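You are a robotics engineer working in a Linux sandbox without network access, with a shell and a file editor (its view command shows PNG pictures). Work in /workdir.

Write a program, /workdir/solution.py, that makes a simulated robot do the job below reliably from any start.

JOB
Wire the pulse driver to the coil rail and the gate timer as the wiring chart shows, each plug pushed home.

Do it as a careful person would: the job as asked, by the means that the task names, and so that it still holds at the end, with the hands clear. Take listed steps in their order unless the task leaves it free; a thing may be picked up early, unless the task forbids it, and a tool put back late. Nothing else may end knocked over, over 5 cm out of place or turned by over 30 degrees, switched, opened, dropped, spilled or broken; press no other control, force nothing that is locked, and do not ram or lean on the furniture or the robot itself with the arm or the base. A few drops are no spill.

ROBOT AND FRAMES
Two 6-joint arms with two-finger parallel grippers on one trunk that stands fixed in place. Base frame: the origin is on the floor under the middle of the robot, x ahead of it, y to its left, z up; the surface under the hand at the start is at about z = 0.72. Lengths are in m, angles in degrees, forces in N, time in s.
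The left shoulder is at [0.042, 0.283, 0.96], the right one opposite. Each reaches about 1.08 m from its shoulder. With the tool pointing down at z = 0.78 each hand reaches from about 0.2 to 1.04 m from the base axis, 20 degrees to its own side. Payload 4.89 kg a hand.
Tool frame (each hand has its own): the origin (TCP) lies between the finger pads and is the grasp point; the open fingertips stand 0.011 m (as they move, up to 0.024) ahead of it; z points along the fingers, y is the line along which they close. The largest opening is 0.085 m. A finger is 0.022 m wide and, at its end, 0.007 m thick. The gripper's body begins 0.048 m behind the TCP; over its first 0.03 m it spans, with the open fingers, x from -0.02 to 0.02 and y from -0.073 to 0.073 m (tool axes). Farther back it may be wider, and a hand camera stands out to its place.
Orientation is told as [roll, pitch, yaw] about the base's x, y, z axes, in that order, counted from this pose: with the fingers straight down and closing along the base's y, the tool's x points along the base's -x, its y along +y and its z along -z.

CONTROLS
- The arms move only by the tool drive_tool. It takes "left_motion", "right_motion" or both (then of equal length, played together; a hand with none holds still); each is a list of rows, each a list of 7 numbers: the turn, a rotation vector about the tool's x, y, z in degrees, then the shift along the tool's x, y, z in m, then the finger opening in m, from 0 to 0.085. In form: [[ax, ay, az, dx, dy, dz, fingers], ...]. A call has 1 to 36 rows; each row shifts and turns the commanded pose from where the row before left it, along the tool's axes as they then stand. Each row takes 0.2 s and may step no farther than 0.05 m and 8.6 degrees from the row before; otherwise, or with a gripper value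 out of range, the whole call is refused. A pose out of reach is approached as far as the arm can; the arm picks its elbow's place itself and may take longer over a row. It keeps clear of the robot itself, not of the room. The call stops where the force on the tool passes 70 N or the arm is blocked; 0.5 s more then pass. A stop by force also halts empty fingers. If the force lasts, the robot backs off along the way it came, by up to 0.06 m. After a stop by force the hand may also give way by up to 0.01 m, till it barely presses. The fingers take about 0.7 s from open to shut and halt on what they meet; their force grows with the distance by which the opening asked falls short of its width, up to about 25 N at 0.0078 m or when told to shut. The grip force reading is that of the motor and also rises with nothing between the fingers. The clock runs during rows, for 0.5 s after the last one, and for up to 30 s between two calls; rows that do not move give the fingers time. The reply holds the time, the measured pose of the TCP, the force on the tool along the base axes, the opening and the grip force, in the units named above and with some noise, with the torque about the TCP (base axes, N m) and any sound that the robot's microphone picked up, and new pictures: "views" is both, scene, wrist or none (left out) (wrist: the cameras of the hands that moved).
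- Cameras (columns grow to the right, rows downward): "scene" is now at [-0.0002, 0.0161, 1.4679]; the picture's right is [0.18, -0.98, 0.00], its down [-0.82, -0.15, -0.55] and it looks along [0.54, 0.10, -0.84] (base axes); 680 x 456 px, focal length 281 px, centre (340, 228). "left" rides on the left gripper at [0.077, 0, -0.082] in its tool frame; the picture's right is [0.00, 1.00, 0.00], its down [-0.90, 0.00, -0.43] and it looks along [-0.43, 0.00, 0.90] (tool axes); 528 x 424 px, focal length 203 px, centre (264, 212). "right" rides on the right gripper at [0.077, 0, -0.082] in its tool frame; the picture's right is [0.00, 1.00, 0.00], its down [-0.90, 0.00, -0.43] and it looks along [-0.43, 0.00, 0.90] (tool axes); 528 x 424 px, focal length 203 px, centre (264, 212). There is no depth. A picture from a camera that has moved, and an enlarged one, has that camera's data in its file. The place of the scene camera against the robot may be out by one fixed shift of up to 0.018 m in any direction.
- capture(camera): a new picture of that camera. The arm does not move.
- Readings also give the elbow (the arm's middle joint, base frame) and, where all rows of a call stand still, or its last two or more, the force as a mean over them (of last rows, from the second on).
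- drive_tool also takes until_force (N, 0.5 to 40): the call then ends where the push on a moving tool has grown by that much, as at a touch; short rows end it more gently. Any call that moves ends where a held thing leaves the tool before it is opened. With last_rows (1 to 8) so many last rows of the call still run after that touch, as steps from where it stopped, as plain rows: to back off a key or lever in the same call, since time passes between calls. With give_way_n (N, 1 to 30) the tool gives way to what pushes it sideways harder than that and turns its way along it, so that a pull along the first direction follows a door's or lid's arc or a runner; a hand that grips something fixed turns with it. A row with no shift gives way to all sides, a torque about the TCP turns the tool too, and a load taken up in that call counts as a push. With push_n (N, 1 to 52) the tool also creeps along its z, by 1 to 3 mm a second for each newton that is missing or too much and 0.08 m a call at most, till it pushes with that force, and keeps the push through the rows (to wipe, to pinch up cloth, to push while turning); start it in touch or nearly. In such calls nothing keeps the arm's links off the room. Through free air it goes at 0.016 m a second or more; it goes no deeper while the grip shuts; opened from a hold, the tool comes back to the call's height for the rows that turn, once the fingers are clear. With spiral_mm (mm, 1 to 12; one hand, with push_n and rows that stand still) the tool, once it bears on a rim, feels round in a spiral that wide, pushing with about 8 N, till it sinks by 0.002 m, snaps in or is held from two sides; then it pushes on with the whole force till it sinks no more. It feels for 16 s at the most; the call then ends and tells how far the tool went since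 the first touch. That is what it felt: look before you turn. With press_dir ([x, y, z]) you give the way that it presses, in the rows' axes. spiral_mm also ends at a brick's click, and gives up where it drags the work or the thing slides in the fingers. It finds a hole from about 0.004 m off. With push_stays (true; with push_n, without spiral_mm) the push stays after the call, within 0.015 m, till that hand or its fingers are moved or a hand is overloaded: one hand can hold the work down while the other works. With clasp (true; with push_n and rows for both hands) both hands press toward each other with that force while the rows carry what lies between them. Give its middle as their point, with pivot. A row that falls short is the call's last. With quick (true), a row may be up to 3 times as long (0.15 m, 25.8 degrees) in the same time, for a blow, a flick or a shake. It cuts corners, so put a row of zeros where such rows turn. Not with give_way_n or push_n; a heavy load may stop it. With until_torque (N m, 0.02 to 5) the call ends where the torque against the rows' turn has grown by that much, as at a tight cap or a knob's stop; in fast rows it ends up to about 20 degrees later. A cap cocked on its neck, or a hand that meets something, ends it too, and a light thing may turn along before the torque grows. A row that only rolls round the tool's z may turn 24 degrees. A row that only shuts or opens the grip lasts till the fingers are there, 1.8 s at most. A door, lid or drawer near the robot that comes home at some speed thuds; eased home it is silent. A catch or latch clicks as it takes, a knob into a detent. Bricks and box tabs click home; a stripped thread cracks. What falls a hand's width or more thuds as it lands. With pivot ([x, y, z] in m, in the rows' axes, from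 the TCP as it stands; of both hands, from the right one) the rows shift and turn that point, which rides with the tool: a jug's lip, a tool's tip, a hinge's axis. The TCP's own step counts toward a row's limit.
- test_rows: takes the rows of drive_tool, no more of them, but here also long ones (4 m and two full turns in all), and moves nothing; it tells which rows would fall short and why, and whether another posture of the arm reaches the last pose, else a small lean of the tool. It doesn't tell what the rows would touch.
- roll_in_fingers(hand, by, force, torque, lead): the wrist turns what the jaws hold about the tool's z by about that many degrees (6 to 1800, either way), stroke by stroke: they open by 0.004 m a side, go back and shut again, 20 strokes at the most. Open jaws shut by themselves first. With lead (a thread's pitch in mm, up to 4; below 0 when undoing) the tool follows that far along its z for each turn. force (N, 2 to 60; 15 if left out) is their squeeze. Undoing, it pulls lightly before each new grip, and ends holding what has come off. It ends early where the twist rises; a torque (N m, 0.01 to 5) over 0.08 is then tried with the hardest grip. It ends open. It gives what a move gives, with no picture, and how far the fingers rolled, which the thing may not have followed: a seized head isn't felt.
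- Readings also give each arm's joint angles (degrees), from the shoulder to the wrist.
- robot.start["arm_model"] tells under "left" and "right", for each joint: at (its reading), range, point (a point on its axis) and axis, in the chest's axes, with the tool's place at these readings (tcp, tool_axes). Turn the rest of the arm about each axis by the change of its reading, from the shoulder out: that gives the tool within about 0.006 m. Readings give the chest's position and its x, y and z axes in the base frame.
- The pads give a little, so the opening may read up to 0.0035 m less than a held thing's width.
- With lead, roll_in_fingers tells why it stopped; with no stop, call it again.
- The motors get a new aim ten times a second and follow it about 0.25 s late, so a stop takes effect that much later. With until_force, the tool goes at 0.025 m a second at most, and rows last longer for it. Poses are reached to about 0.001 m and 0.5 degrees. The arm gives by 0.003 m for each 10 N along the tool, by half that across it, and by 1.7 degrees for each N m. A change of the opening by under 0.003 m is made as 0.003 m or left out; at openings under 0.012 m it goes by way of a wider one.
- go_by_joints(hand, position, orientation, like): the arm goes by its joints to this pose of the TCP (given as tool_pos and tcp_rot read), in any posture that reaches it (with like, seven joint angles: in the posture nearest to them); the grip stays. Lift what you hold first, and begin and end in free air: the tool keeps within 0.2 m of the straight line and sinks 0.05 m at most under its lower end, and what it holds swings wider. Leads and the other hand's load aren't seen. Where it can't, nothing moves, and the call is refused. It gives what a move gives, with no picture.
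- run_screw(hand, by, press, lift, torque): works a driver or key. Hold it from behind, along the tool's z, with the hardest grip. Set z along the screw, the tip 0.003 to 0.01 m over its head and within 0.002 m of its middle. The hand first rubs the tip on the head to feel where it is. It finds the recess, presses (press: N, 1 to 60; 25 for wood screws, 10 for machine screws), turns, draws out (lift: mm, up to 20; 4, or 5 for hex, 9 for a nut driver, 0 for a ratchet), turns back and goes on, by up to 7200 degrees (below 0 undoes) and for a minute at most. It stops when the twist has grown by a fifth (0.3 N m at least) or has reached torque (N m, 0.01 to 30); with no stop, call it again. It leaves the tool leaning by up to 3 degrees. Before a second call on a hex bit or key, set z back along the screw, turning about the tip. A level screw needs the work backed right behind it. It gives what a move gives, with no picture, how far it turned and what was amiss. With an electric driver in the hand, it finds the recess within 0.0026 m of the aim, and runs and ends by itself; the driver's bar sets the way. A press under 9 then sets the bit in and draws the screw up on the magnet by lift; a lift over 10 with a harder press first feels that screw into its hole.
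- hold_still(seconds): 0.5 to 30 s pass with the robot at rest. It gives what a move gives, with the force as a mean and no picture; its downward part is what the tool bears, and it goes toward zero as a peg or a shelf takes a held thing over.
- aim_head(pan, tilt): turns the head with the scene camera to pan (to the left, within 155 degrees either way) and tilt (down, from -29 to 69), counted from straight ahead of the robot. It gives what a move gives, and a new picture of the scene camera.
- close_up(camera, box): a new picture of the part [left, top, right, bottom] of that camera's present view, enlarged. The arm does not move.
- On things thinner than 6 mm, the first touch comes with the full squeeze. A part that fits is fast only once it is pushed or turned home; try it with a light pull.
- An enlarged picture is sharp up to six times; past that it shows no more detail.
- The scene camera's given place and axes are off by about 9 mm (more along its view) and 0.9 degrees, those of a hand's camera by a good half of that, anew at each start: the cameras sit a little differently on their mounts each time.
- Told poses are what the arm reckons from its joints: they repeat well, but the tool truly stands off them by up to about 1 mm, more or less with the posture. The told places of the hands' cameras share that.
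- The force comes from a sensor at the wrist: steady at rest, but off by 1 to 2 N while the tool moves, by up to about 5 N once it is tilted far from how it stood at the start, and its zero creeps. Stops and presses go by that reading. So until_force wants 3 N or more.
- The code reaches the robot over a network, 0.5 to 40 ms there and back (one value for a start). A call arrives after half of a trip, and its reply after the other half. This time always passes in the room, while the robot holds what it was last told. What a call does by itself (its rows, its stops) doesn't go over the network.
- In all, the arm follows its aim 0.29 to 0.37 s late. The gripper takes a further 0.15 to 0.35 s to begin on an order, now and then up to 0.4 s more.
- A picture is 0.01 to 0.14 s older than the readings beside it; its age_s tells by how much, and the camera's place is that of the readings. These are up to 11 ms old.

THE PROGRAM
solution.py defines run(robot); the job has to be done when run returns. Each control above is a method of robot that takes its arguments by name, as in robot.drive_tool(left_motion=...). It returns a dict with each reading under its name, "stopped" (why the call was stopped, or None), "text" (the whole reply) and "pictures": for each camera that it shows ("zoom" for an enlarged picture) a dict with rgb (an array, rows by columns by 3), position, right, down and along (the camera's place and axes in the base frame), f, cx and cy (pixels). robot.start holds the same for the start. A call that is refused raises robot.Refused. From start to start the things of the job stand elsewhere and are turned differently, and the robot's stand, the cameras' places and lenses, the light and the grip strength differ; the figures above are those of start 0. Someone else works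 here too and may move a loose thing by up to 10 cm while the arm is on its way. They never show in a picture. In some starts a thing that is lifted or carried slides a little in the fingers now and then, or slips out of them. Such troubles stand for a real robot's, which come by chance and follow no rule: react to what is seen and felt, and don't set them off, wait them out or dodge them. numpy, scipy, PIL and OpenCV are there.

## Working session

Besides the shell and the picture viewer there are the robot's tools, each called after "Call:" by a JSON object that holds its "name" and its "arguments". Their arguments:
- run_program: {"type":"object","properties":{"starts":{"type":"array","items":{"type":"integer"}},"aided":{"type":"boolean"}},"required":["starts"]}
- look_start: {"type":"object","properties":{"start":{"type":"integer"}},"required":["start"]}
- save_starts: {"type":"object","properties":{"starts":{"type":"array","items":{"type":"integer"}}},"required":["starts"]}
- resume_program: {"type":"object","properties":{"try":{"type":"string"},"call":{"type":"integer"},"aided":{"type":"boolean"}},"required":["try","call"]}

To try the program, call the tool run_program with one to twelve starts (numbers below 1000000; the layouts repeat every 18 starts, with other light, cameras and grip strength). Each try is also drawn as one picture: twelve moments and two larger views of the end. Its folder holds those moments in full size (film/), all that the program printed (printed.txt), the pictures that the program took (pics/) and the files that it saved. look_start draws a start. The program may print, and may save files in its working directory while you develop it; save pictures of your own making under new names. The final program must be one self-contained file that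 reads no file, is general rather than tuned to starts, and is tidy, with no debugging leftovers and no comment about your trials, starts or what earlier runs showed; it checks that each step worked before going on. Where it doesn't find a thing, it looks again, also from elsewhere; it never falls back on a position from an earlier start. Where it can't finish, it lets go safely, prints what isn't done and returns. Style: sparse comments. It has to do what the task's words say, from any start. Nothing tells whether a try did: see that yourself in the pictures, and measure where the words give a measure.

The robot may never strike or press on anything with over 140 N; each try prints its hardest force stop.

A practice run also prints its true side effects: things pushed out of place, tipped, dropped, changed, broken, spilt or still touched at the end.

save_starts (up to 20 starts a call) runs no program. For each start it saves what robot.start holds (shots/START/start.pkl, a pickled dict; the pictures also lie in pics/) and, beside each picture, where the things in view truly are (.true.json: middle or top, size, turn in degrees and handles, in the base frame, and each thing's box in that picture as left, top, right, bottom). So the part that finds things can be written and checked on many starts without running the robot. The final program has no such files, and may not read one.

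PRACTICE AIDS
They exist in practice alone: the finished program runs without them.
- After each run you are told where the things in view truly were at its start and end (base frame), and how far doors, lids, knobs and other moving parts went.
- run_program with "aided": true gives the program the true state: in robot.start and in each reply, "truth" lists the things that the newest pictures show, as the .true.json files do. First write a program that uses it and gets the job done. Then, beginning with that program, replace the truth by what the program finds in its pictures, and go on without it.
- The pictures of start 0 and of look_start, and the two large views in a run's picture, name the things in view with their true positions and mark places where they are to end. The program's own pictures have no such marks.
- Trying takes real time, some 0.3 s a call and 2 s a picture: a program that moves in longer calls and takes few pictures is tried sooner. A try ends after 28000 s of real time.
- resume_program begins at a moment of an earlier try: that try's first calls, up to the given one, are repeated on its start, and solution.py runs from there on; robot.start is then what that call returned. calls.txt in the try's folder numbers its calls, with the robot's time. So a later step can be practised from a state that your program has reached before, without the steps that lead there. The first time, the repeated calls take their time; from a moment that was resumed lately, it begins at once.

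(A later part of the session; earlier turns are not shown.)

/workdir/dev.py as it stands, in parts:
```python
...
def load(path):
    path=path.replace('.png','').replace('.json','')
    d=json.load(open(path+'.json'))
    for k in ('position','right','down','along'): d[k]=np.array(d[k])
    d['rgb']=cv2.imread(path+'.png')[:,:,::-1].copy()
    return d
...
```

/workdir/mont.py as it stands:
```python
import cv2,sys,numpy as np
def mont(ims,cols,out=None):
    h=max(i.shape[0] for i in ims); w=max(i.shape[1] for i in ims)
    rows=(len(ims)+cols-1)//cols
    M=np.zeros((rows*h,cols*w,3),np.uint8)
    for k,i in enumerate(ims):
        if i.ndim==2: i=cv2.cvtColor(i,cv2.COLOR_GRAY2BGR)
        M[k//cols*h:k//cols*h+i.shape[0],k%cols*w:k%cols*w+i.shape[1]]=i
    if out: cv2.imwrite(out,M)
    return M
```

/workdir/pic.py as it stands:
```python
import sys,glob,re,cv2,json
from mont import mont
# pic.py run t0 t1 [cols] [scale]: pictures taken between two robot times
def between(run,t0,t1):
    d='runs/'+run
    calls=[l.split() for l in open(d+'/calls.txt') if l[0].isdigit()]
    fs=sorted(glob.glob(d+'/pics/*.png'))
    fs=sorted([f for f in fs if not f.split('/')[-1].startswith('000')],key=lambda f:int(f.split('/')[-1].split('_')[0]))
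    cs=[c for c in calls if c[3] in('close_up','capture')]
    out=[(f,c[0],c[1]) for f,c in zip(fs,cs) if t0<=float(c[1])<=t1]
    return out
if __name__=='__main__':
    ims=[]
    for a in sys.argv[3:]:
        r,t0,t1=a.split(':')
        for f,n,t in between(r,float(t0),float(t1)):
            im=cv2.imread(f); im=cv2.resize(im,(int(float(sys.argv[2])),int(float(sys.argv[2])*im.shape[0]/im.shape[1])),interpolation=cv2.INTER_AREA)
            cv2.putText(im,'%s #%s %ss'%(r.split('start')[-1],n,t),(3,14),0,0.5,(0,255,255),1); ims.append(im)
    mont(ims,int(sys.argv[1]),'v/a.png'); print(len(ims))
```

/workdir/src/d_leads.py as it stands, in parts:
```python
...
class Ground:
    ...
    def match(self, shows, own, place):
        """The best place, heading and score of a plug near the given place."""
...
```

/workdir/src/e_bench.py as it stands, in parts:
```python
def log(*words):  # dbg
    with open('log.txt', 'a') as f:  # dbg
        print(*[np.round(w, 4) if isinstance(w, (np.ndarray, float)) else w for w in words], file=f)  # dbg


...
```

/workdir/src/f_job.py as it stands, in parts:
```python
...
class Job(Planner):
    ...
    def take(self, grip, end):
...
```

```bash
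cd /workdir && python3 lg.py '013_start[34568]' | cut -c1-200;  python3 lg.py '013_start10' | cut -c1-200; head -c 1500 runs/013_start7/calls.txt
```

```text
== 013_start3
14.4 target yellow ['orange', 'red'] T 
23.2 take red 0.005 F 0.064 0.008 4 0.983  r ; laid 0.177 -0.318 -51 
70.8 target yellow ['orange'] T 
74.2 take orange 0.005 F 0.098 0.136 31 0.988  r ; laid 0.089 -0.279 -27 
123.9 target yellow [] T 
126.8 take yellow 0.005 F 0.09 0.217 -8 0.983  r
150.9 take yellow 0.005 F 0.131 0.231 15 0.986  l ; p22(3,-1) l SNAP ; p22(2,-1) r SNAP
187.3 target red ['orange'] F 
195.0 take orange 0.005 F 0.211 -0.025 90 0.989  l ; laid 0.152 0.305 52 
240.8 target red [] T 
244.1 take red 0.005 T 0.186 -0.054 60 0.989  l
254.5 take red 0.005 F 0.177 -0.317 -49 0.988  r ; p22(4,-1) l SNAP ; p22(1,-0) r SNAP
292.2 target green ['black', 'blue'] T 
300.7 take black 0.005 F 0.065 -0.08 14 0.946  l ; laid 0.197 0.314 64 
348.6 target green ['blue'] T 
351.7 take blue 0.005 F 0.134 -0.1 -24 0.984  l ; laid 0.247 0.314 64 
400.0 target green [] T 
402.7 take green 0.005 F 0.133 -0.244 -11 0.969  l
424.3 take green 0.005 F 0.152 -0.271 -28 0.977  r ; p22(1,-1) r SNAP ; p22(0,-0) l SNAP
460.3 target orange [] T 
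463.7 take orange 0.005 F 0.153 0.305 56 0.989  l ; laid 0.14 0.305 52 
554.1 target orange [] T 
562.2 take orange 0.005 F 0.145 0.026 -52 0.988  r
565.5 TROUBLE something is in the way of the orange plug  r F[0.4, -0.1, 0.8] w0.0202
565.5 TROUBLE the orange lead needs another go  r F[0.4, -0.1, 0.8] w0.0202
582.9 gaps [0.0, 0.0, None, 1.5, 1.5, None, 2.0, None, None, 1.0, None, None] 
585.0 target orange [] F 
588.6 take orange 0.005 F 0.138 0.305 45 0.987  r ; laid 0.152 0.018 52 
640.2 target orange [] T 
647.1 take orange 0.005 F 0.151 0.017 58 0.985  l
655.9 take orange 0.005 F 0.086 -0.255 -44 0.984  r ; p22(0,-1) r SNAP ; p22(-13,-1) l ; spiral  ; p36(2,-1) l SNAP
710.8 target black [] T 
718.0 take black 0.005 F 0.141 0.043 -44 0.945  r
725.9 take black 0.005 F 0.194 0.314 64 0.810  l ; p22(0,-1) r SNAP ; p22(2,-0) l SNAP
763.4 target blue [] F 
766.1 take blue 0.005 F 0.2 0.034 -44 0.985  l ; laid 0.152 0.305 52 
818.2 target blue [] T 
825.0 take blue 0.005 F 0.193 -0.03 -84 0.986  r
832.9 take blue 0.005 F 0.155 0.31 55 0.986  l ; p22(2,-0) l SNAP ; p22(1,-1) r SNAP
884.1 gaps [0.0, 0.5, 0.0, 1.5, 1.0, 1.0, 2.0, 2.0, 1.5, 0.5, 1.0, 1.0] 
== 013_start4
17.3 target red ['orange'] T 
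25.9 take orange 0.005 F 0.064 0.147 12 0.986  r ; laid 0.247 -0.002 -64 
75.3 target red [] T 
82.8 take red 0.005 F 0.054 0.075 -5 0.981  l
109.4 take red 0.005 F 0.114 0.063 -15 0.982  r ; p22(2,-0) l SNAP ; p22(0,-0) r SNAP
145.0 target blue ['black'] T 
154.1 take black 0.005 F 0.052 -0.037 0 0.831  l ; laid 0.095 0.289 40 
208.9 target blue [] T 
211.5 take blue 0.005 F 0.112 -0.144 -20 0.974  l
233.5 take blue 0.005 F 0.142 -0.171 -24 0.980  r ; p22(1,-0) l SNAP ; p22(0,-0) r SNAP
269.5 target orange [] T 
272.8 take orange 0.005 F 0.246 -0.005 -62 0.989  r
280.9 take orange 0.005 T 0.191 0.28 53 0.990  l ; p22(-0,-1) r ; p36(3,-1) r SNAP ; p22(0,-0) l SNAP
322.7 target black [] T 
329.8 take black 0.005 F 0.157 0.008 -75 0.958  r
337.8 take black 0.005 F 0.094 0.288 37 0.876  l ; p22(2,-0) r SNAP ; p22(-11,0) l ; spiral  ; p36(-4,-2) l ; regrip 
389.2 TROUBLE the plug is not home in IN 3  l F[-0.1, 0.3, 0.6] w0.0208
389.2 TROUBLE the black lead is not plugged in  l F[-0.1, 0.3, 0.6] w0.0208
389.2 TROUBLE the black lead needs another go  l F[-0.1, 0.3, 0.6] w0.0208
402.5 gaps [0.5, None, 0.5, 0.5, None, 0.0, None, 0.5, None, None, 0.0, 0.5] 
407.4 take black 0.005 F 0.041 -0.1 17 0.809  r ; p22(-13,1) r ; spiral  ; p36(3,-3) r ; regrip  ; p36(2,-1) r SNAP
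441.3 target yellow [] T 
444.1 take yellow 0.005 F 0.139 0.242 22 0.988  r
465.9 take yellow 0.005 F 0.162 0.276 34 0.987  l ; p22(0,0) l SNAP ; p22(-0,-0) r SNAP
501.7 target green [] F 
504.6 take green 0.005 F 0.153 -0.239 1 0.979  r
521.5 TROUBLE the right hand did not arrive (None)  r F[0.0, 0.3, -0.4] w0.0125
535.8 TROUBLE the green lead needs another go  r F[0.7, 0.2, 0.2] w0.0208
544.6 gaps [1.0, 1.0, 1.0, 1.0, 1.0, 1.0, None, 1.0, 2.0, None, 0.5, 0.5] 
546.8 target green [] F 
549.6 take green 0.005 F 0.153 -0.241 -2 0.978  r
566.5 TROUBLE the right hand did not arrive (None)  r F[0.3, 0.1, -0.4] w0.0125
580.6 TROUBLE the green lead needs another go  r F[0.3, 0.1, 0.1] w0.0208
589.6 gaps [1.5, 1.0, 1.5, 1.0, 1.0, 1.0, None, 1.0, 2.0, None, 0.5, 0.5] 
592.1 target green [] F 
596.0 take green 0.005 F 0.181 -0.318 -29 0.985  r
611.7 TROUBLE the right hand did not arrive (None)  r F[0.2, 0.1, -0.5] w0.0125
625.0 TROUBLE the green lead needs another go  r F[0.1, 0.0, 0.4] w0.0208
634.1 gaps [1.5, 1.0, 1.0, 1.5, 1.0, 1.0, None, 1.0, 1.5, None, 0.5, 0.5] 
636.7 target green [] F 
645.2 take green 0.038 F 0.182 -0.224 8 0.922  l ; laid 0.152 0.293 52 
697.6 target green [] T 
704.5 take green 0.005 F 0.149 -0.003 -68 0.989  r
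712.2 take green 0.005 F 0.148 0.291 47 0.987  l ; p22(1,-0) r SNAP ; p22(-0,-0) l SNAP
759.7 gaps [0.5, 0.5, 0.5, 0.5, 0.5, 0.0, 0.5, 0.5, 1.0, 0.5, 0.5, 0.5] 
== 013_start5
16.5 target yellow ['orange', 'red'] T 
25.5 take red 0.005 F 0.109 0.034 0 0.981  r ; laid 0.12 -0.327 -39 
70.5 target yellow ['orange'] T 
92.5 take orange 0.092 F 0.151 0.12 48 0.970  l ; laid 0.185 0.314 64 
140.1 target yellow ['orange'] F 
142.9 take orange 0.005 F 0.122 0.075 -32 0.984  l ; laid 0.215 -0.205 -51 
191.8 target yellow [] T 
200.0 take yellow 0.005 F 0.107 0.211 -8 0.982  r
222.0 take yellow 0.005 F 0.13 0.231 17 0.983  l ; p22(3,-1) l SNAP ; p22(2,-1) r SNAP
258.6 target red ['orange'] F 
265.9 take orange 0.005 F 0.175 0.07 38 0.989  l ; laid 0.241 0.304 76 
315.1 target red [] T 
321.0 take red 0.005 F 0.122 -0.324 -41 0.987  r
329.7 take red 0.005 T 0.179 -0.051 67 0.983  l ; p22(-7,-0) l ; p36(9,-5) l ; regrip 
363.6 TROUBLE the plug is not home in COIL 1  l F[1.1, -0.3, 0.6] w0.0207 ; p22(-2,-1) r ; p36(5,-1) r SNAP
377.2 TROUBLE the red lead is not plugged in  r F[0.1, 1.1, 0.0] w0.0207
377.2 TROUBLE the red lead needs another go  r F[0.1, 1.1, 0.0] w0.0207
384.4 gaps [None, 0.0, None, 0.5, 0.5, None, None, None, None, None, None, None] 
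394.8 take red 0.146 T 0.047 0.231 27 0.586  l
402.6 TROUBLE the red plug was not gripped  l F[0.8, -0.2, 0.7] w0.0
404.1 TROUBLE the red lead needs another go  l F[0.7, 0.1, 0.5] w0.0207
417.0 gaps [None, 0.5, None, 0.5, 0.5, None, None, None, None, None, None, None] 
422.5 take red 0.158 T 0.037 0.235 24 0.0  r
430.3 TROUBLE the red plug was not gripped  r F[0.0, 1.3, 0.8] w0.0
431.8 TROUBLE the red lead needs another go  r F[-0.2, 1.4, 0.7] w0.0207
439.6 gaps [None, 0.0, None, 0.5, 0.5, None, None, None, None, None, None, None] 
444.9 take red 0.158 T 0.037 0.237 26 0.0  r
453.5 TROUBLE the red plug was not gripped  r F[0.3, 1.2, 0.1] w0.0
455.0 TROUBLE the red lead needs another go  r F[0.3, 1.2, 0.5] w0.0207
462.6 gaps [None, 0.0, None, 0.5, 0.5, None, None, None, None, None, None, None] 
472.0 take red 0.11 T 0.032 0.241 30 0.826  l
481.1 TROUBLE the red plug was not gripped  l F[0.1, -0.2, 0.4] w0.0031
482.5 TROUBLE the red lead needs another go  l F[0.3, 0.1, 0.5] w0.0213
494.9 gaps [None, 0.0, None, 0.5, 0.5, None, None, None, None, None, None, None] 
504.3 take red 0.038 T 0.032 0.242 29 0.825  l ; laid 0.169 0.29 83 
533.0 take red 0.005 F 0.169 0.29 83 0.985  l ; p22(2,-1) l SNAP
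554.5 target green ['black', 'blue', 'orange'] T 
558.8 take orange 0.005 F 0.138 0.002 -59 0.980  l ; laid 0.077 0.021 -27 
604.2 target green ['black', 'blue'] T 
607.4 take black 0.005 F 0.103 -0.009 -13 0.842  l ; laid 0.165 0.293 52 
652.0 target green ['blue'] T 
654.9 take blue 0.005 F 0.083 -0.134 -28 0.986  l ; laid 0.215 0.305 52 
703.1 target green [] T 
705.4 take green 0.005 F 0.141 -0.22 25 0.985  l
727.1 take green 0.005 F 0.133 -0.243 -22 0.979  r ; p22(2,-1) r SNAP ; p22(2,-1) l SNAP
763.7 target orange [] T 
770.9 take orange 0.005 F 0.078 0.023 -34 0.985  r
778.5 take orange 0.005 F 0.124 0.277 53 0.986  l ; p22(2,-2) r SNAP ; p22(2,-1) l SNAP
814.5 target blue [] T 
821.5 take blue 0.005 F 0.226 0.017 -65 0.985  r
828.9 take blue 0.005 F 0.215 0.306 51 0.987  l ; p22(3,-2) l SNAP ; p22(2,-1) r SNAP
865.2 target black [] T 
871.0 take black 0.005 F 0.164 0.295 54 0.862  l
879.5 take black 0.005 F 0.164 0.005 -58 0.899  r ; p22(1,-1) r SNAP ; p22(4,-1) l SNAP
929.4 gaps [0.5, 1.5, 0.5, 0.5, 0.5, 0.5, 0.5, 0.5, 0.0, 1.0, 1.0, 0.0] 
== 013_start6
14.7 target orange ['blue'] T 
18.1 take blue 0.005 F 0.124 -0.164 -30 0.983  l ; laid 0.089 -0.329 -28 
68.3 target orange [] T 
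76.6 take orange 0.005 F 0.065 0.187 -5 0.986  r
101.4 take orange 0.005 F 0.123 0.197 12 0.985  l ; p22(1,-1) r SNAP ; p22(1,-0) l SNAP
138.0 target red ['yellow'] T 
141.4 take yellow 0.005 F 0.071 0.271 1 0.985  l ; laid 0.247 -0.077 -64 
189.2 target red [] T 
191.5 take red 0.005 F 0.11 0.087 -7 0.976  l
214.3 take red 0.005 F 0.142 0.067 -20 0.979  r ; p22(2,-1) l SNAP ; p22(1,-0) r SNAP
250.2 target yellow [] T 
253.1 take yellow 0.005 F 0.248 -0.077 -60 0.989  r
261.0 take yellow 0.005 F 0.193 0.202 48 0.986  l ; p22(1,-1) l SNAP ; p22(-4,1) r ; p36(3,-3) r SNAP
299.1 target blue [] T 
306.5 take blue 0.005 F 0.203 -0.067 85 0.986  l
314.6 take blue 0.005 F 0.09 -0.328 -29 0.986  r ; p22(1,-0) l SNAP ; p22(-4,1) r ; p36(4,-3) r SNAP
353.7 target green ['black'] T 
361.4 take black 0.005 F 0.103 0.005 -16 0.831  l ; laid 0.14 0.305 52 
409.0 target green [] T 
411.6 take green 0.005 F 0.136 -0.239 13 0.979  l
432.9 take green 0.005 F 0.133 -0.27 -24 0.980  r ; p22(3,-1) r SNAP ; p22(1,-0) l SNAP
469.3 target black [] T 
476.3 take black 0.005 F 0.146 0.014 -67 0.965  r
483.9 take black 0.005 F 0.14 0.306 51 0.903  l ; p22(2,-1) r SNAP ; p22(2,-1) l SNAP
531.8 gaps [0.5, 0.5, 0.5, 0.5, 0.5, 1.0, 0.5, 0.5, 1.0, 0.5, 0.5, 1.0] 
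== 013_start8
14.4 target yellow ['orange', 'red'] T 
18.2 take orange 0.005 F 0.09 0.143 5 0.983  l ; laid 0.197 0.227 64 
64.8 target yellow ['orange', 'red'] T 
74.5 take orange 0.005 F 0.198 0.226 66 0.988  r ; laid 0.215 0.23 52 
122.5 target yellow ['red'] T 
125.6 take red 0.005 F 0.081 0.051 -5 0.981  r ; laid 0.145 0.227 40 
174.7 target yellow [] T 
177.8 take yellow 0.005 F 0.104 0.264 -13 0.984  r
199.2 take yellow 0.005 F 0.115 0.287 18 0.984  l ; p22(1,-1) l SNAP ; p22(0,-1) r SNAP
234.9 target red [] T 
238.4 take red 0.005 F 0.206 -0.045 -73 0.986  r
246.3 take red 0.005 F 0.143 0.226 41 0.987  l ; p22(3,-1) l SNAP ; p22(-8,0) r ; spiral  ; p36(4,-2) r ; regrip  ; p36(4,-1) r SNAP
304.8 target blue [] T 
312.9 take blue 0.005 F 0.13 -0.132 -8 0.981  l
334.9 take blue 0.005 F 0.138 -0.168 -30 0.982  r ; p22(1,-1) l SNAP ; p22(1,-0) r SNAP
370.6 target green ['black', 'orange'] T 
377.8 take orange 0.005 F 0.212 0.227 62 0.988  l ; laid 0.185 0.314 64 
424.3 target green ['black'] T 
427.3 take black 0.005 F 0.065 -0.055 -1 0.900  l ; laid 0.152 0.293 52 
474.0 target green [] T 
476.8 take green 0.005 F 0.116 -0.217 11 0.978  l
499.6 take green 0.005 F 0.126 -0.23 -33 0.981  r ; p22(1,-0) r SNAP ; p22(1,-1) l SNAP
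536.0 target black [] T 
543.0 take black 0.005 F 0.162 -0.0 -73 0.979  r
550.8 take black 0.005 F 0.151 0.296 53 0.861  l ; p22(0,-1) r SNAP ; p22(-3,1) l ; p36(5,-2) l SNAP
590.2 target orange [] T 
597.3 take orange 0.005 T 0.141 0.056 -37 0.982  r
608.5 take orange 0.005 F 0.187 0.31 60 0.975  l ; p22(1,-0) r SNAP ; p22(-6,1) l ; p36(3,-2) l SNAP
657.7 gaps [0.0, 0.0, 0.0, 0.5, 0.5, 0.0, 0.5, 1.0, 1.0, 0.0, 0.5, 0.5] 

== 013_start10
15.5 target red ['orange'] T 
24.1 take orange 0.005 F 0.115 0.129 -10 0.983  r ; laid 0.247 0.039 64 
76.8 target red [] T 
79.5 take red 0.005 F 0.051 0.002 6 0.982  r
103.5 take red 0.005 F 0.101 0.012 14 0.982  l ; p22(1,-1) l SNAP ; p22(1,-1) r SNAP
138.6 target yellow [] T 
141.6 take yellow 0.005 T 0.157 0.224 39 0.987  r
166.2 take yellow 0.005 F 0.186 0.256 40 0.988  l ; p22(2,-1) l SNAP ; p22(1,-1) r SNAP
200.7 target blue ['orange'] F 
204.0 take orange 0.005 F 0.188 -0.234 -49 0.986  r ; laid 0.077 -0.004 -28 
253.2 target blue [] T 
260.7 take blue 0.005 F 0.167 -0.097 13 0.981  l
282.4 take blue 0.005 F 0.159 -0.131 -30 0.980  r ; p22(0,-1) l SNAP ; p22(1,-1) r SNAP
317.8 target black ['green'] T 
321.1 take green 0.005 F 0.072 -0.225 -30 0.980  r ; laid 0.247 0.039 64 
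368.4 target black [] T 
371.0 take black 0.005 F 0.075 -0.077 -6 0.870  r
397.4 take black 0.005 F 0.121 -0.064 11 0.855  l ; p22(1,-0) r SNAP ; p22(2,-0) l SNAP
432.6 target orange [] T 
439.5 take orange 0.005 F 0.077 -0.006 -28 0.982  r
447.2 take orange 0.005 F 0.128 0.255 62 0.989  l ; p22(-12,0) r ; spiral  ; p36(4,-2) r SNAP ; p22(-3,-1) l ; p36(3,-1) l SNAP
489.8 target green [] T 
492.6 take green 0.005 F 0.247 0.04 63 0.988  l
500.6 take green 0.005 F 0.191 -0.247 -54 0.983  r ; p22(1,-1) r SNAP ; p22(-11,-0) l ; spiral  ; p36(4,-2) l SNAP
554.1 gaps [1.0, 1.0, 1.0, 0.0, 0.5, 0.0, 0.5, 0.0, 0.5, 0.5, 0.5, 0.5] 
1 2.4 s drive_tool
2 2.4 s close_up
3 2.7 s close_up
4 4.8 s drive_tool
5 4.8 s close_up
6 4.9 s close_up
7 7.7 s drive_tool
8 7.7 s close_up
9 7.8 s close_up
10 11.2 s drive_tool
11 13.1 s drive_tool
12 13.2 s close_up
13 15.1 s drive_tool
14 15.2 s close_up
15 15.2 s close_up
16 20.4 s drive_tool
17 24.3 s drive_tool
18 24.4 s close_up
19 26.4 s drive_tool
20 28.4 s drive_tool
21 29.9 s drive_tool
22 30.0 s close_up
23 52.9 s drive_tool
24 56.6 s drive_tool
25 61.9 s drive_tool
26 79.4 s drive_tool
27 84.5 s drive_tool
28 86.0 s drive_tool
29 88.3 s drive_tool
30 88.3 s close_up
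31 88.4 s close_up
32 92.2 s drive_tool
33 92.3 s close_up
34 94.1 s drive_tool
35 96.1 s drive_tool
36 97.6 s drive_tool
37 97.6 s close_up
38 123.5 s drive_tool
39 131.4 s drive_tool
40 133.3 s drive_tool
41 140.6 s drive_tool
42 142.6 s drive_tool
43 144.1 s drive_tool
44 148.2 s drive_tool
45 148.2 s close_up
46 148.3 s close_up
47 152.9 s drive_tool
48 156.2 s drive_tool
49 156.2 s close_up
50 158.3 s drive_tool
51 160.3 s drive_tool
52 162.2 s drive_tool
53 162.3 s close_up
54 187.3 s drive_tool
55 189.8 s drive_tool
56 197.1 s drive_tool
57 198.9 s drive_tool
58 200.4 s drive_tool
59 203.5 s drive_tool
60 203.6 s close_up
61 203.6 s close_up
62 207.6 s drive_tool
63 212.3 s drive_tool
64 212.4 s close_up
65 214.4 s drive_tool
66 216.5 s drive_tool
67 218.0 s drive_tool
68 218.0 s close_up
69 231.9 s drive_tool
70 234.3 s drive_tool
71 234.3 s close_up
72 236.1 s drive_tool
73 238.2 s drive_to
```

```bash
cd /workdir && grep -h -A3 'ready' runs/013_start7/log.txt | sed -n 9,20p | cut -c1-250; python3 pic.py 5 380 013_start7:345:415 013_start9:1605:1765 013_start4:350:389 013_start5:340:363
```

```text
 355.0 press 22 [-8.426   0.6408 -1.3111] | l [0.4569, 0.0987, 0.7713] [0.2, 0.5, 0.0] [0.2, 0.1, -0.4] 0.012 28.0 stopped in row 10 (left hand): the force on the tool changed by as much as was asked; the commanded pose now lies on the row's line, as
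 372.3 spiral | l [0.4607, 0.098, 0.7665] [1.8, 2.9, -0.2] [-1.8, 0.0, -1.0] 0.012 27.1 stopped in row 3 (left hand): it sank and bears again, or is held from two sides; the commanded pose is now the measured one
 375.0 press 36 [ 4.574   0.1023 -4.1   ] | l [0.4699, 0.0981, 0.7624] [0.1, 1.4, 0.0] [-2.5, 0.1, -0.3] 0.012 28.0 stopped in row 10 (left hand): the force on the tool changed by as much as was asked; the commanded pose now lies on the row's line, a
--
 387.5 ready OUT 1 [-0.0805 -0.3615  0.4513] 0.0197 0.0224 | r [0.4426, -0.0622, 0.7765] [0.0, -0.1, -0.1] [-0.5, 0.5, 0.3] 0.0124 27.6 None
 390.3 press 22 [-7.0805  0.0575 -0.6487] | r [0.4576, -0.0618, 0.7754] [0.0, 0.6, 0.0] [-1.2, 0.3, 0.1] 0.0124 27.6 stopped in row 11 (right hand): the force on the tool changed by as much as was asked; the commanded pose now lies on the row's line,
 407.6 spiral | r [0.4579, -0.0623, 0.7824] [0.0, 0.3, 0.2] [-9.3, 3.6, 1.0] 0.012 27.7 None
 410.3 press 36 [ 6.1199 -1.6942 -3.2   ] | r [0.4708, -0.064, 0.7792] [0.0, -0.8, 0.0] [-4.0, 0.8, 0.4] 0.012 28.0 stopped in row 10 (right hand): the force on the tool changed by as much as was asked; the commanded pose now lies on the row's line, 
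--
 669.8 ready COIL 1 [-0.2217  0.4302  0.0889] 0.0187 0.0221 | l [0.4434, 0.0985, 0.776] [0.1, 0.0, 0.1] [0.0, 0.1, -0.2] 0.012 27.7 None
 673.3 press 22 [ 2.2783  0.041  -1.5111] | l [0.4679, 0.0981, 0.7744] [0.1, 0.7, 0.0] [0.9, -1.0, -4.4] 0.012 27.6 stopped in row 14 (left hand): the force on the tool changed by as much as was asked; the commanded pose now lies on the row's line, a
 681.1 ready OUT 1 [-0.2343 -0.0607  0.4513] 0.0188 0.0183 | r [0.4433, -0.0619, 0.7724] [0.1, -0.2, -0.1] [-0.7, 0.2, 0.8] 0.012 27.6 None
34
```

View /workdir/v/a.png

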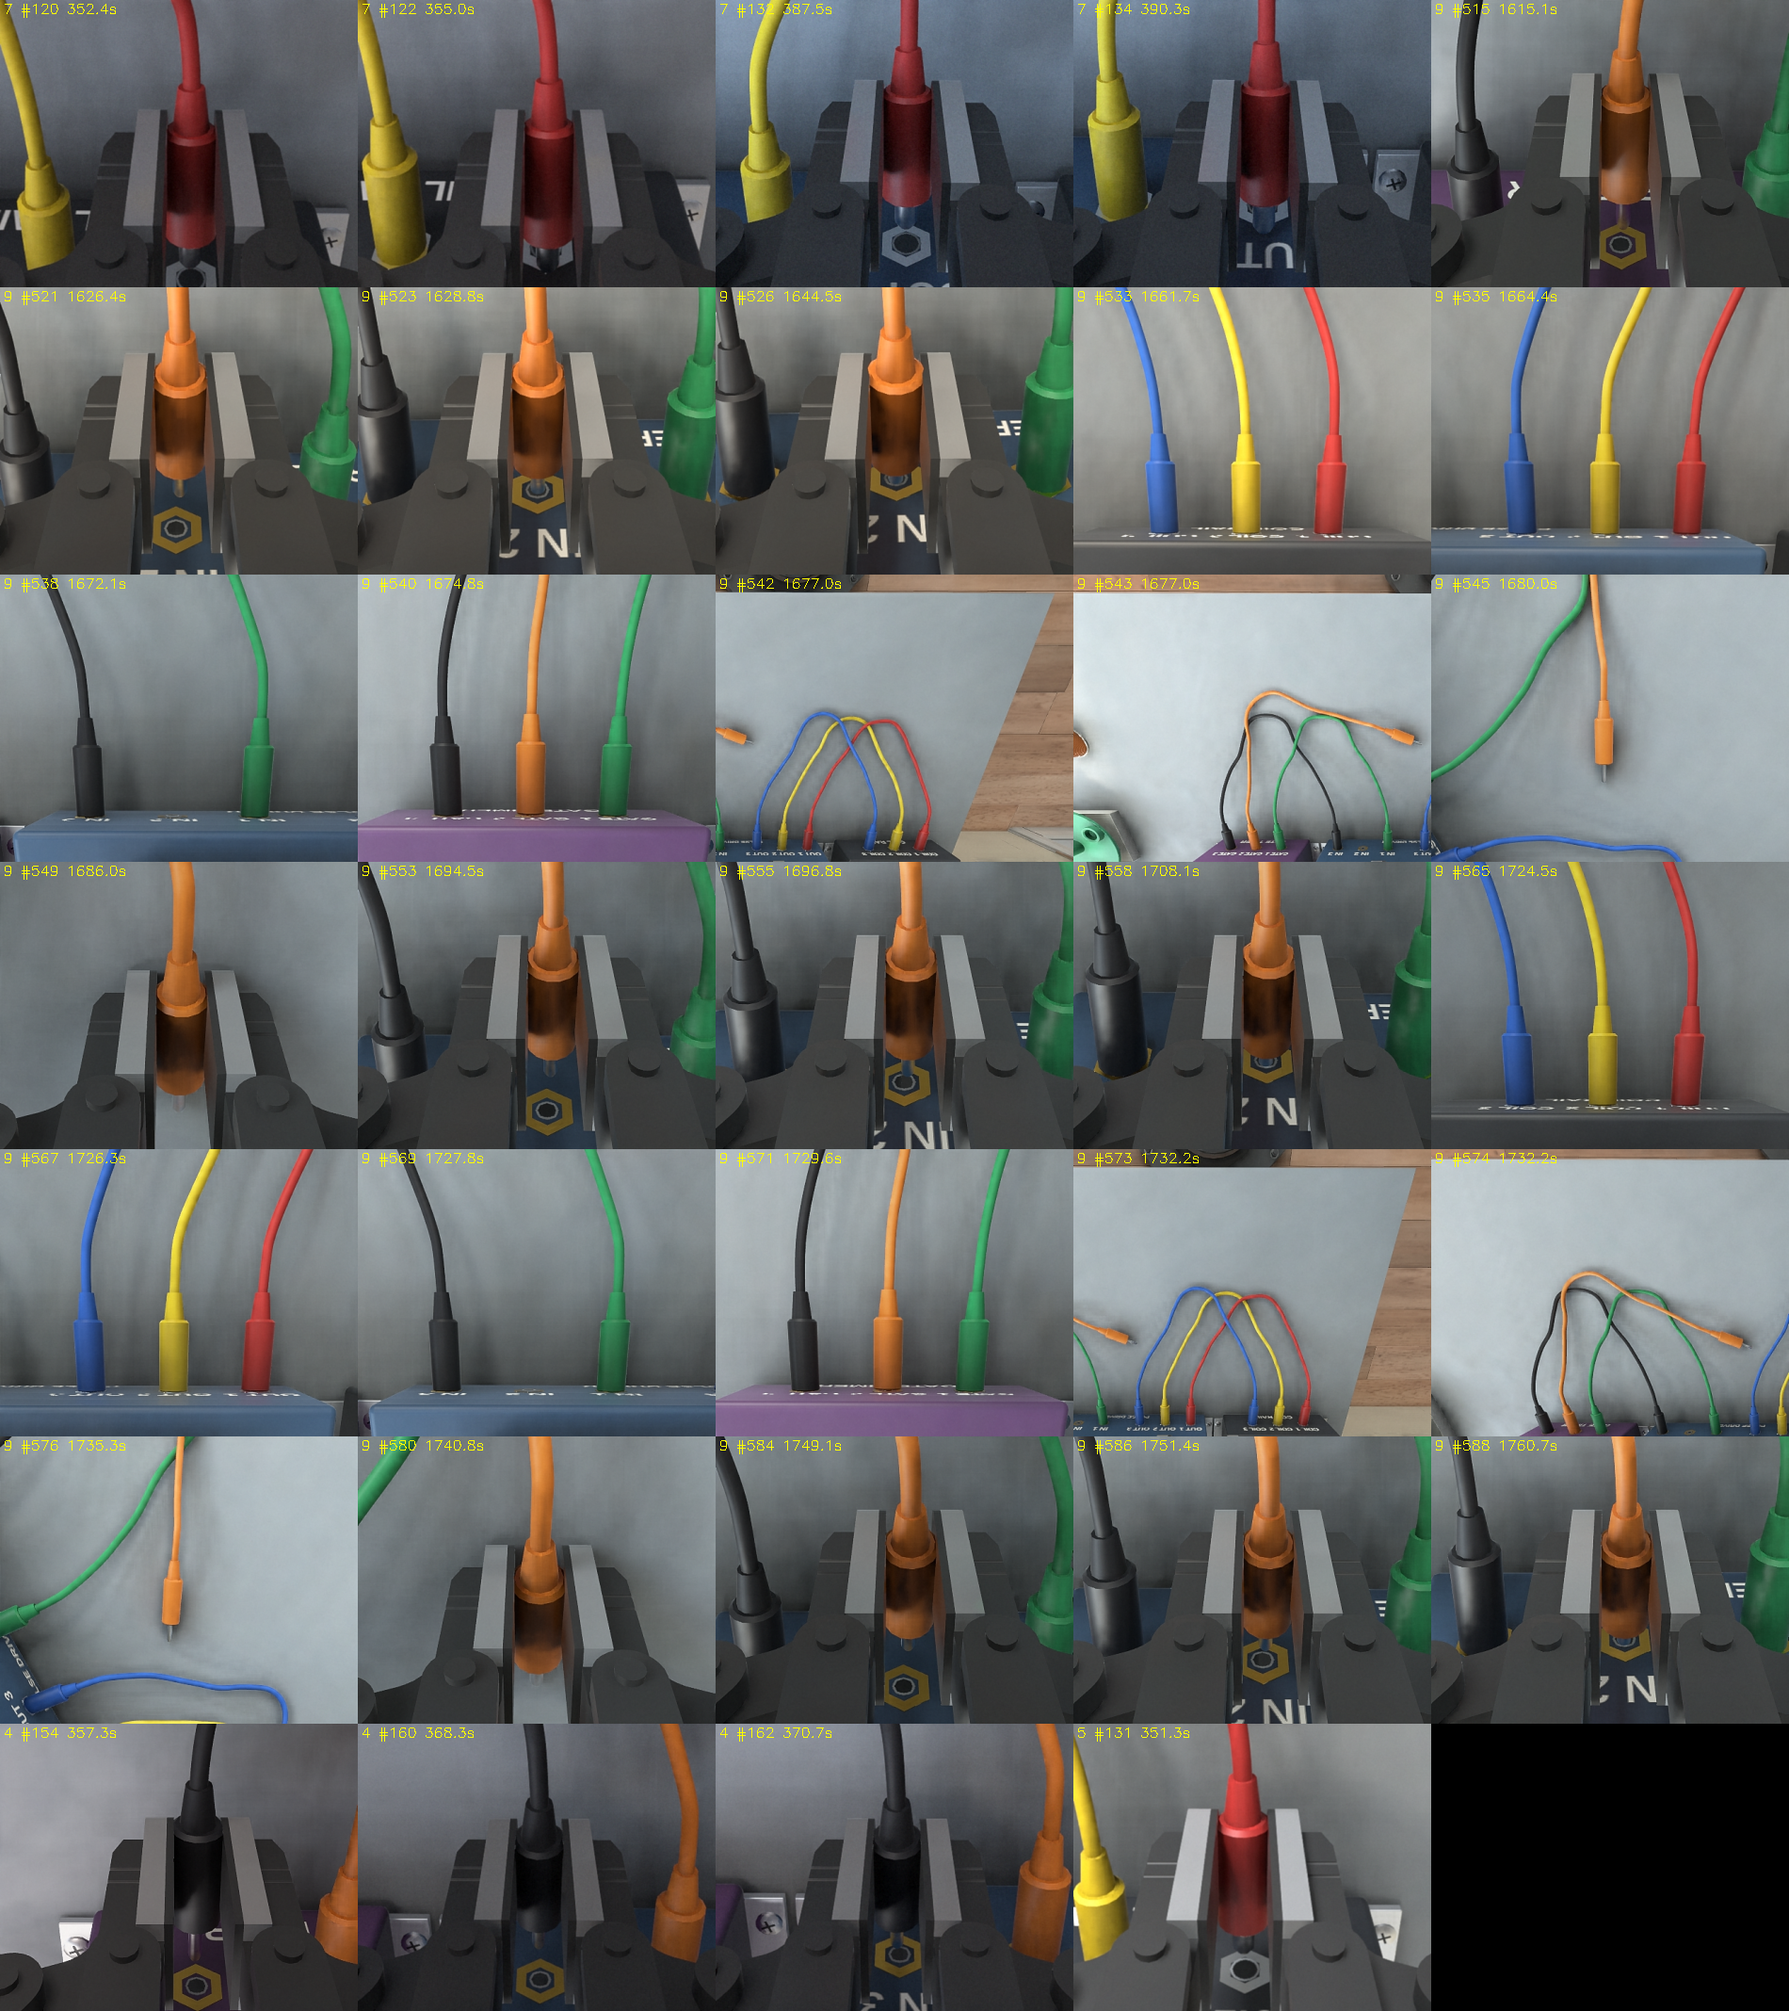

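```bash
cd /workdir && cat dev.py mont.py ih.py | head -70; sed -n 1,30p runs/013_start9/log.txt | cut -c1-230; ls runs/013_start9/pics | head -20; cat runs/013_start9/pics/$(ls runs/013_start9/pics | grep json | sed -n 16p)
```

```text
import json,glob,numpy as np,cv2
def load(path):
    path=path.replace('.png','').replace('.json','')
    d=json.load(open(path+'.json'))
    for k in ('position','right','down','along'): d[k]=np.array(d[k])
    d['rgb']=cv2.imread(path+'.png')[:,:,::-1].copy()
    return d
def proj(p,X):
    d=np.asarray(X)-p['position']
    z=d@p['along']
    return np.stack([p['cx']+p['f']*(d@p['right'])/z,p['cy']+p['f']*(d@p['down'])/z],-1)
def ray(p,u,v):
    d=p['along']+p['right']*(u-p['cx'])/p['f']+p['down']*(v-p['cy'])/p['f']
    return d/np.linalg.norm(d)
def tri(obs):
    A=np.zeros((3,3));b=np.zeros(3)
    for p,u,v in obs:
        d=ray(p,u,v);M=np.eye(3)-np.outer(d,d);A+=M;b+=M@p['position']
    X=np.linalg.solve(A,b)
    return X,[np.round(proj(p,X)-[u,v],1) for p,u,v in obs]
def warp(p,o,a,b,w,h,res):
    u,v=np.meshgrid(np.arange(w),np.arange(h))
    X=o+u[...,None]*res*np.array(a)+v[...,None]*res*np.array(b)
    m=proj(p,X).astype(np.float32)-0.5
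    return cv2.remap(p['rgb'],m[...,0],m[...,1],cv2.INTER_LINEAR)
import cv2,sys,numpy as np
def mont(ims,cols,out=None):
    h=max(i.shape[0] for i in ims); w=max(i.shape[1] for i in ims)
    rows=(len(ims)+cols-1)//cols
    M=np.zeros((rows*h,cols*w,3),np.uint8)
    for k,i in enumerate(ims):
        if i.ndim==2: i=cv2.cvtColor(i,cv2.COLOR_GRAY2BGR)
        M[k//cols*h:k//cols*h+i.shape[0],k%cols*w:k%cols*w+i.shape[1]]=i
    if out: cv2.imwrite(out,M)
    return M
import sys,glob,json,cv2
from mont import mont
ims=[]
for a in sys.argv[1:]:
    d='runs/'+a
    for f in sorted(glob.glob(d+'/pics/*zoom.json')):
        j=json.load(open(f))
        if j['position'][2]<0.875:
            i=cv2.imread(f[:-5]+'.png')[:,150:378]
            i=cv2.resize(i,None,fx=0.7,fy=0.7,interpolation=cv2.INTER_AREA)
            cv2.putText(i,d.split('start')[-1]+':'+f.split('/')[-1][:3],(3,12),0,0.45,(0,255,255),1);ims.append(i)
mont(ims,12,'v/a.png')
   2.0 sockets [1 1 1 1] 0.1188 | l [0.5411, -0.0001, 0.8886] [-0.2, -20.1, -1.8] [0.8, 1.3, -0.4] 0.0851 0.1 None
   4.5 sockets [2 2 2 2] 0.1645 | l [0.5859, -0.0439, 0.8899] [0.1, -12.2, 31.9] [-0.6, 1.1, 0.0] 0.0851 0.1 None
   7.3 sockets [3 3 3 3] 0.1911 | l [0.5778, 0.0189, 0.8719] [-0.3, -21.9, -32.0] [0.5, 1.0, -1.0] 0.0851 0.1 None
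boxes [ 0.6346  0.0628  0.7535  0.0013  0.6348 -0.1592  0.7537  0.0021  0.6352
 -0.3742  0.7538  0.0012] {'left': array([-0.00165179,  0.00425025,  0.00110167, -0.00501207,  0.01014698,
        0.0013723 ]), 'right': array([-0.00343378,  0.00261979, -0.00241165,  0.00305945,  0.00243857,
       -0.00383364])}
  12.9 chart ['red', 'yellow', 'blue', 'red', 'yellow', 'blue', 'green', 'orange', 'black', 'green', 'orange', 'black'] | l [0.6036, -0.1597, 1.0773] [0.3, -37.9, -0.1] [0.0, 1.9, -1.8] 0.0851 0.0 None
    beneath {}
  14.9 target yellow ['orange', 'red'] True | l [0.5251, -0.1602, 1.0103] [-0.1, -0.1, -0.1] [0.3, 0.3, 0.0] 0.0243 0.1 None
    ways [(4.0, 'red', 1, 'right'), (4.4, 'orange', -1, 'right'), (4.4, 'red', -1, 'right'), (4.7, 'orange', 1, 'right')]
    grip (-11, 0.005, 0.026, np.False_)
  23.6 take red 0.005 False 0.094 0.079 -11 0.9808 | r [0.6163, -0.0933, 0.8683] [-0.1, 0.1, -10.0] [-0.4, -0.8, 0.4] 0.0239 0.0 None
  27.7 down 0.0009 | r [0.5367, -0.0793, 0.7439] [0.0, 0.0, -10.9] [-0.8, 0.4, 0.8] 0.022 0.0 stopped in row 7 (right hand): the force on the tool changed by as much as was asked; the commanded pose now lies on the row's line, as 
  29.2 shut | r [0.5354, -0.0803, 0.7453] [0.0, 0.0, -10.9] [-0.6, 0.4, 0.3] 0.0123 36.8 None
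    colour [117.  40.  38.] 1.5207 0.6649
    far end 0.114 -0.267
  71.1 laid 0.241 0.017 76 | r [0.3938, -0.148, 0.7449] [-0.1, -0.1, 75.6] [0.5, 0.2, 1.4] 0.0123 37.2 stopped in row 6 (right hand): the force on the tool changed by as much as was asked; the commanded pose now lies on the row's 
    beneath {'green': ['red'], 'blue': ['red']}
  75.9 target yellow ['orange'] True | r [0.5249, -0.1582, 1.0095] [-0.1, 0.1, 0.1] [-0.7, 0.1, -0.6] 0.0236 0.0 None
    ways [(3.8, 'orange', -1, 'left'), (4.1, 'orange', 1, 'right')]
    grip (-11, 0.005, 0.026, np.False_)
  83.5 take orange 0.005 False 0.139 0.122 -11 0.9858 | l [0.57, -0.052, 0.8692] [0.1, 0.0, -11.0] [0.0, 0.8, 0.5] 0.0243 0.2 None
  87.5 down 0.0011 | l [0.4911, -0.0361, 0.7441] [0.0, -0.1, -10.9] [-0.7, 0.6, 0.9] 0.0243 0.1 stopped in row 7 (left hand): the force on the tool changed by as much as was asked; the commanded pose now lies on the row's line, as
  89.0 shut | l [0.4909, -0.036, 0.7448] [0.1, 0.3, -11.3] [0.1, 0.9, 0.1] 0.0123 36.4 None
    colour [168.  89.  33.] 26.4065 0.7674
    far end 0.222 0.114
 128.6 laid 0.158 -0.189 -39 | l [0.4729, -0.3455, 0.745] [-0.1, 0.0, -39.5] [-0.2, 0.0, 0.9] 0.012 37.2 stopped in row 7 (left hand): the force on the tool changed by as much as was asked; the commanded pose now lies on the row's
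    beneath {'red': ['orange'], 'green': ['red'], 'blue': ['red', 'orange']}
 132.6 target yellow [] True | l [0.5255, -0.1598, 1.0107] [0.0, -0.1, 0.1] [-0.6, 0.5, 0.0] 0.0236 0.2 None
000_left.json
000_left.png
000_right.json
000_right.png
000_scene.json
000_scene.png
002_zoom.json
002_zoom.png
003_zoom.json
003_zoom.png
005_zoom.json
005_zoom.png
006_zoom.json
006_zoom.png
009_zoom.json
009_zoom.png
010_zoom.json
010_zoom.png
014_zoom.json
014_zoom.png
{"position": [0.4492, -0.1575, 1.0919], "right": [-0.0004, 1.0, -0.0024], "down": [0.9038, 0.0013, 0.4279], "along": [0.4279, -0.0021, -0.9038], "f": 400.0, "cx": 487.8, "cy": 382.6, "age_s": 0.04}
```

```bash
cd /workdir && cat > ds.py <<'EOF'
import re,glob,pickle,json,numpy as np
from numpy import array
out=[]
for d in sorted(glob.glob('runs/01[0134-9]_*')+glob.glob('runs/009_*')):
    try: t=open(d+'/log.txt').read()
    except: continue
    m=re.search(r"(\{'left': array.*?\})",t,re.S)
    if not m: continue
    mount=eval(m[1])
    calls=[l.split() for l in open(d+'/calls.txt') if l[0].isdigit()]
    cu=[(int(c[0]),float(c[1])) for c in calls if c[3]=='close_up']
    cur={}; take=None
    for l in t.split('\n'):
        a=l.split('|')
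        if len(a)<2: continue
        w=a[0].split()
        m=re.match(r' (\w) (\[.*?\]) (\[.*?\]) (\[.*?\]) (\S+) (\S+) (.*)',a[1])
        if not m: continue
        hand={'l':'left','r':'right'}[m[1]]
        def pic():
            n=[n for n,tt in cu if tt>=float(w[0])-0.11]
            return '%s/pics/%03d_zoom'%(d,n[0]) if n else None
        if w[1]=='take': take=w
        if w[1]=='shut' and float(m[5])>0.0105 and pic():
            cur[hand]=dict(run=d,hand=hand,colour=take[2],behind=float(take[3]),mount=mount[hand],t=float(w[0]),
                shut=dict(pic=pic(),at=array(eval(m[2])),rot=array(eval(m[3]))),press=[])
            out.append(cur[hand])
        if w[1]=='ready' and hand in cur and 'ready' not in cur[hand]:
            cur[hand]['ready']=dict(pic=pic(),at=array(eval(m[2])),rot=array(eval(m[3])))
            cur[hand]['ahead'],cur[hand]['below']=float(w[-2]),float(w[-1])
        if w[1]=='press' and hand in cur:
            v=[float(x) for x in re.search(r'\[(.*)\]',a[0])[1].split()]
            cur[hand]['press'].append((round(v[0]),'snap' in l))
pickle.dump(out,open('ds.pkl','wb'))
print(len(out),sum('ready' in o for o in out))
EOF
python3 ds.py; cat > t_ih0.py <<'EOF'
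import pickle,cv2,numpy as np
from mont import mont
D=pickle.load(open('ds.pkl','rb'))
sel=[d for d in D if 'ready' in d and d['colour']=='black']
bad=[d for d in sel if d['press'][0][0]<-2][:3]; good=[d for d in sel if d['press'][0][0]>=-2][::9][:5]
ims=[]
for d in bad+good:
    print(d['run'],d['t'],d['press'])
    for k in('shut','ready'):
        im=cv2.imread(d[k]['pic']+'.png')[:,164:364]
        im=(255*(im/255.)**0.6).astype(np.uint8)
        ims.append(im)
mont(ims,8,'v/a.png')
EOF
python3 t_ih0.py
```

```text
Traceback (most recent call last):
  File "/workdir/ds.py", line 25, in <module>
    cur[hand]=dict(run=d,hand=hand,colour=take[2],behind=float(take[3]),mount=mount[hand],t=float(w[0]),
                                          ~~~~^^^
TypeError: 'NoneType' object is not subscriptable
Traceback (most recent call last):
  File "/workdir/t_ih0.py", line 3, in <module>
    D=pickle.load(open('ds.pkl','rb'))
                  ~~~~^^^^^^^^^^^^^^^
FileNotFoundError: [Errno 2] No such file or directory: 'ds.pkl'
```

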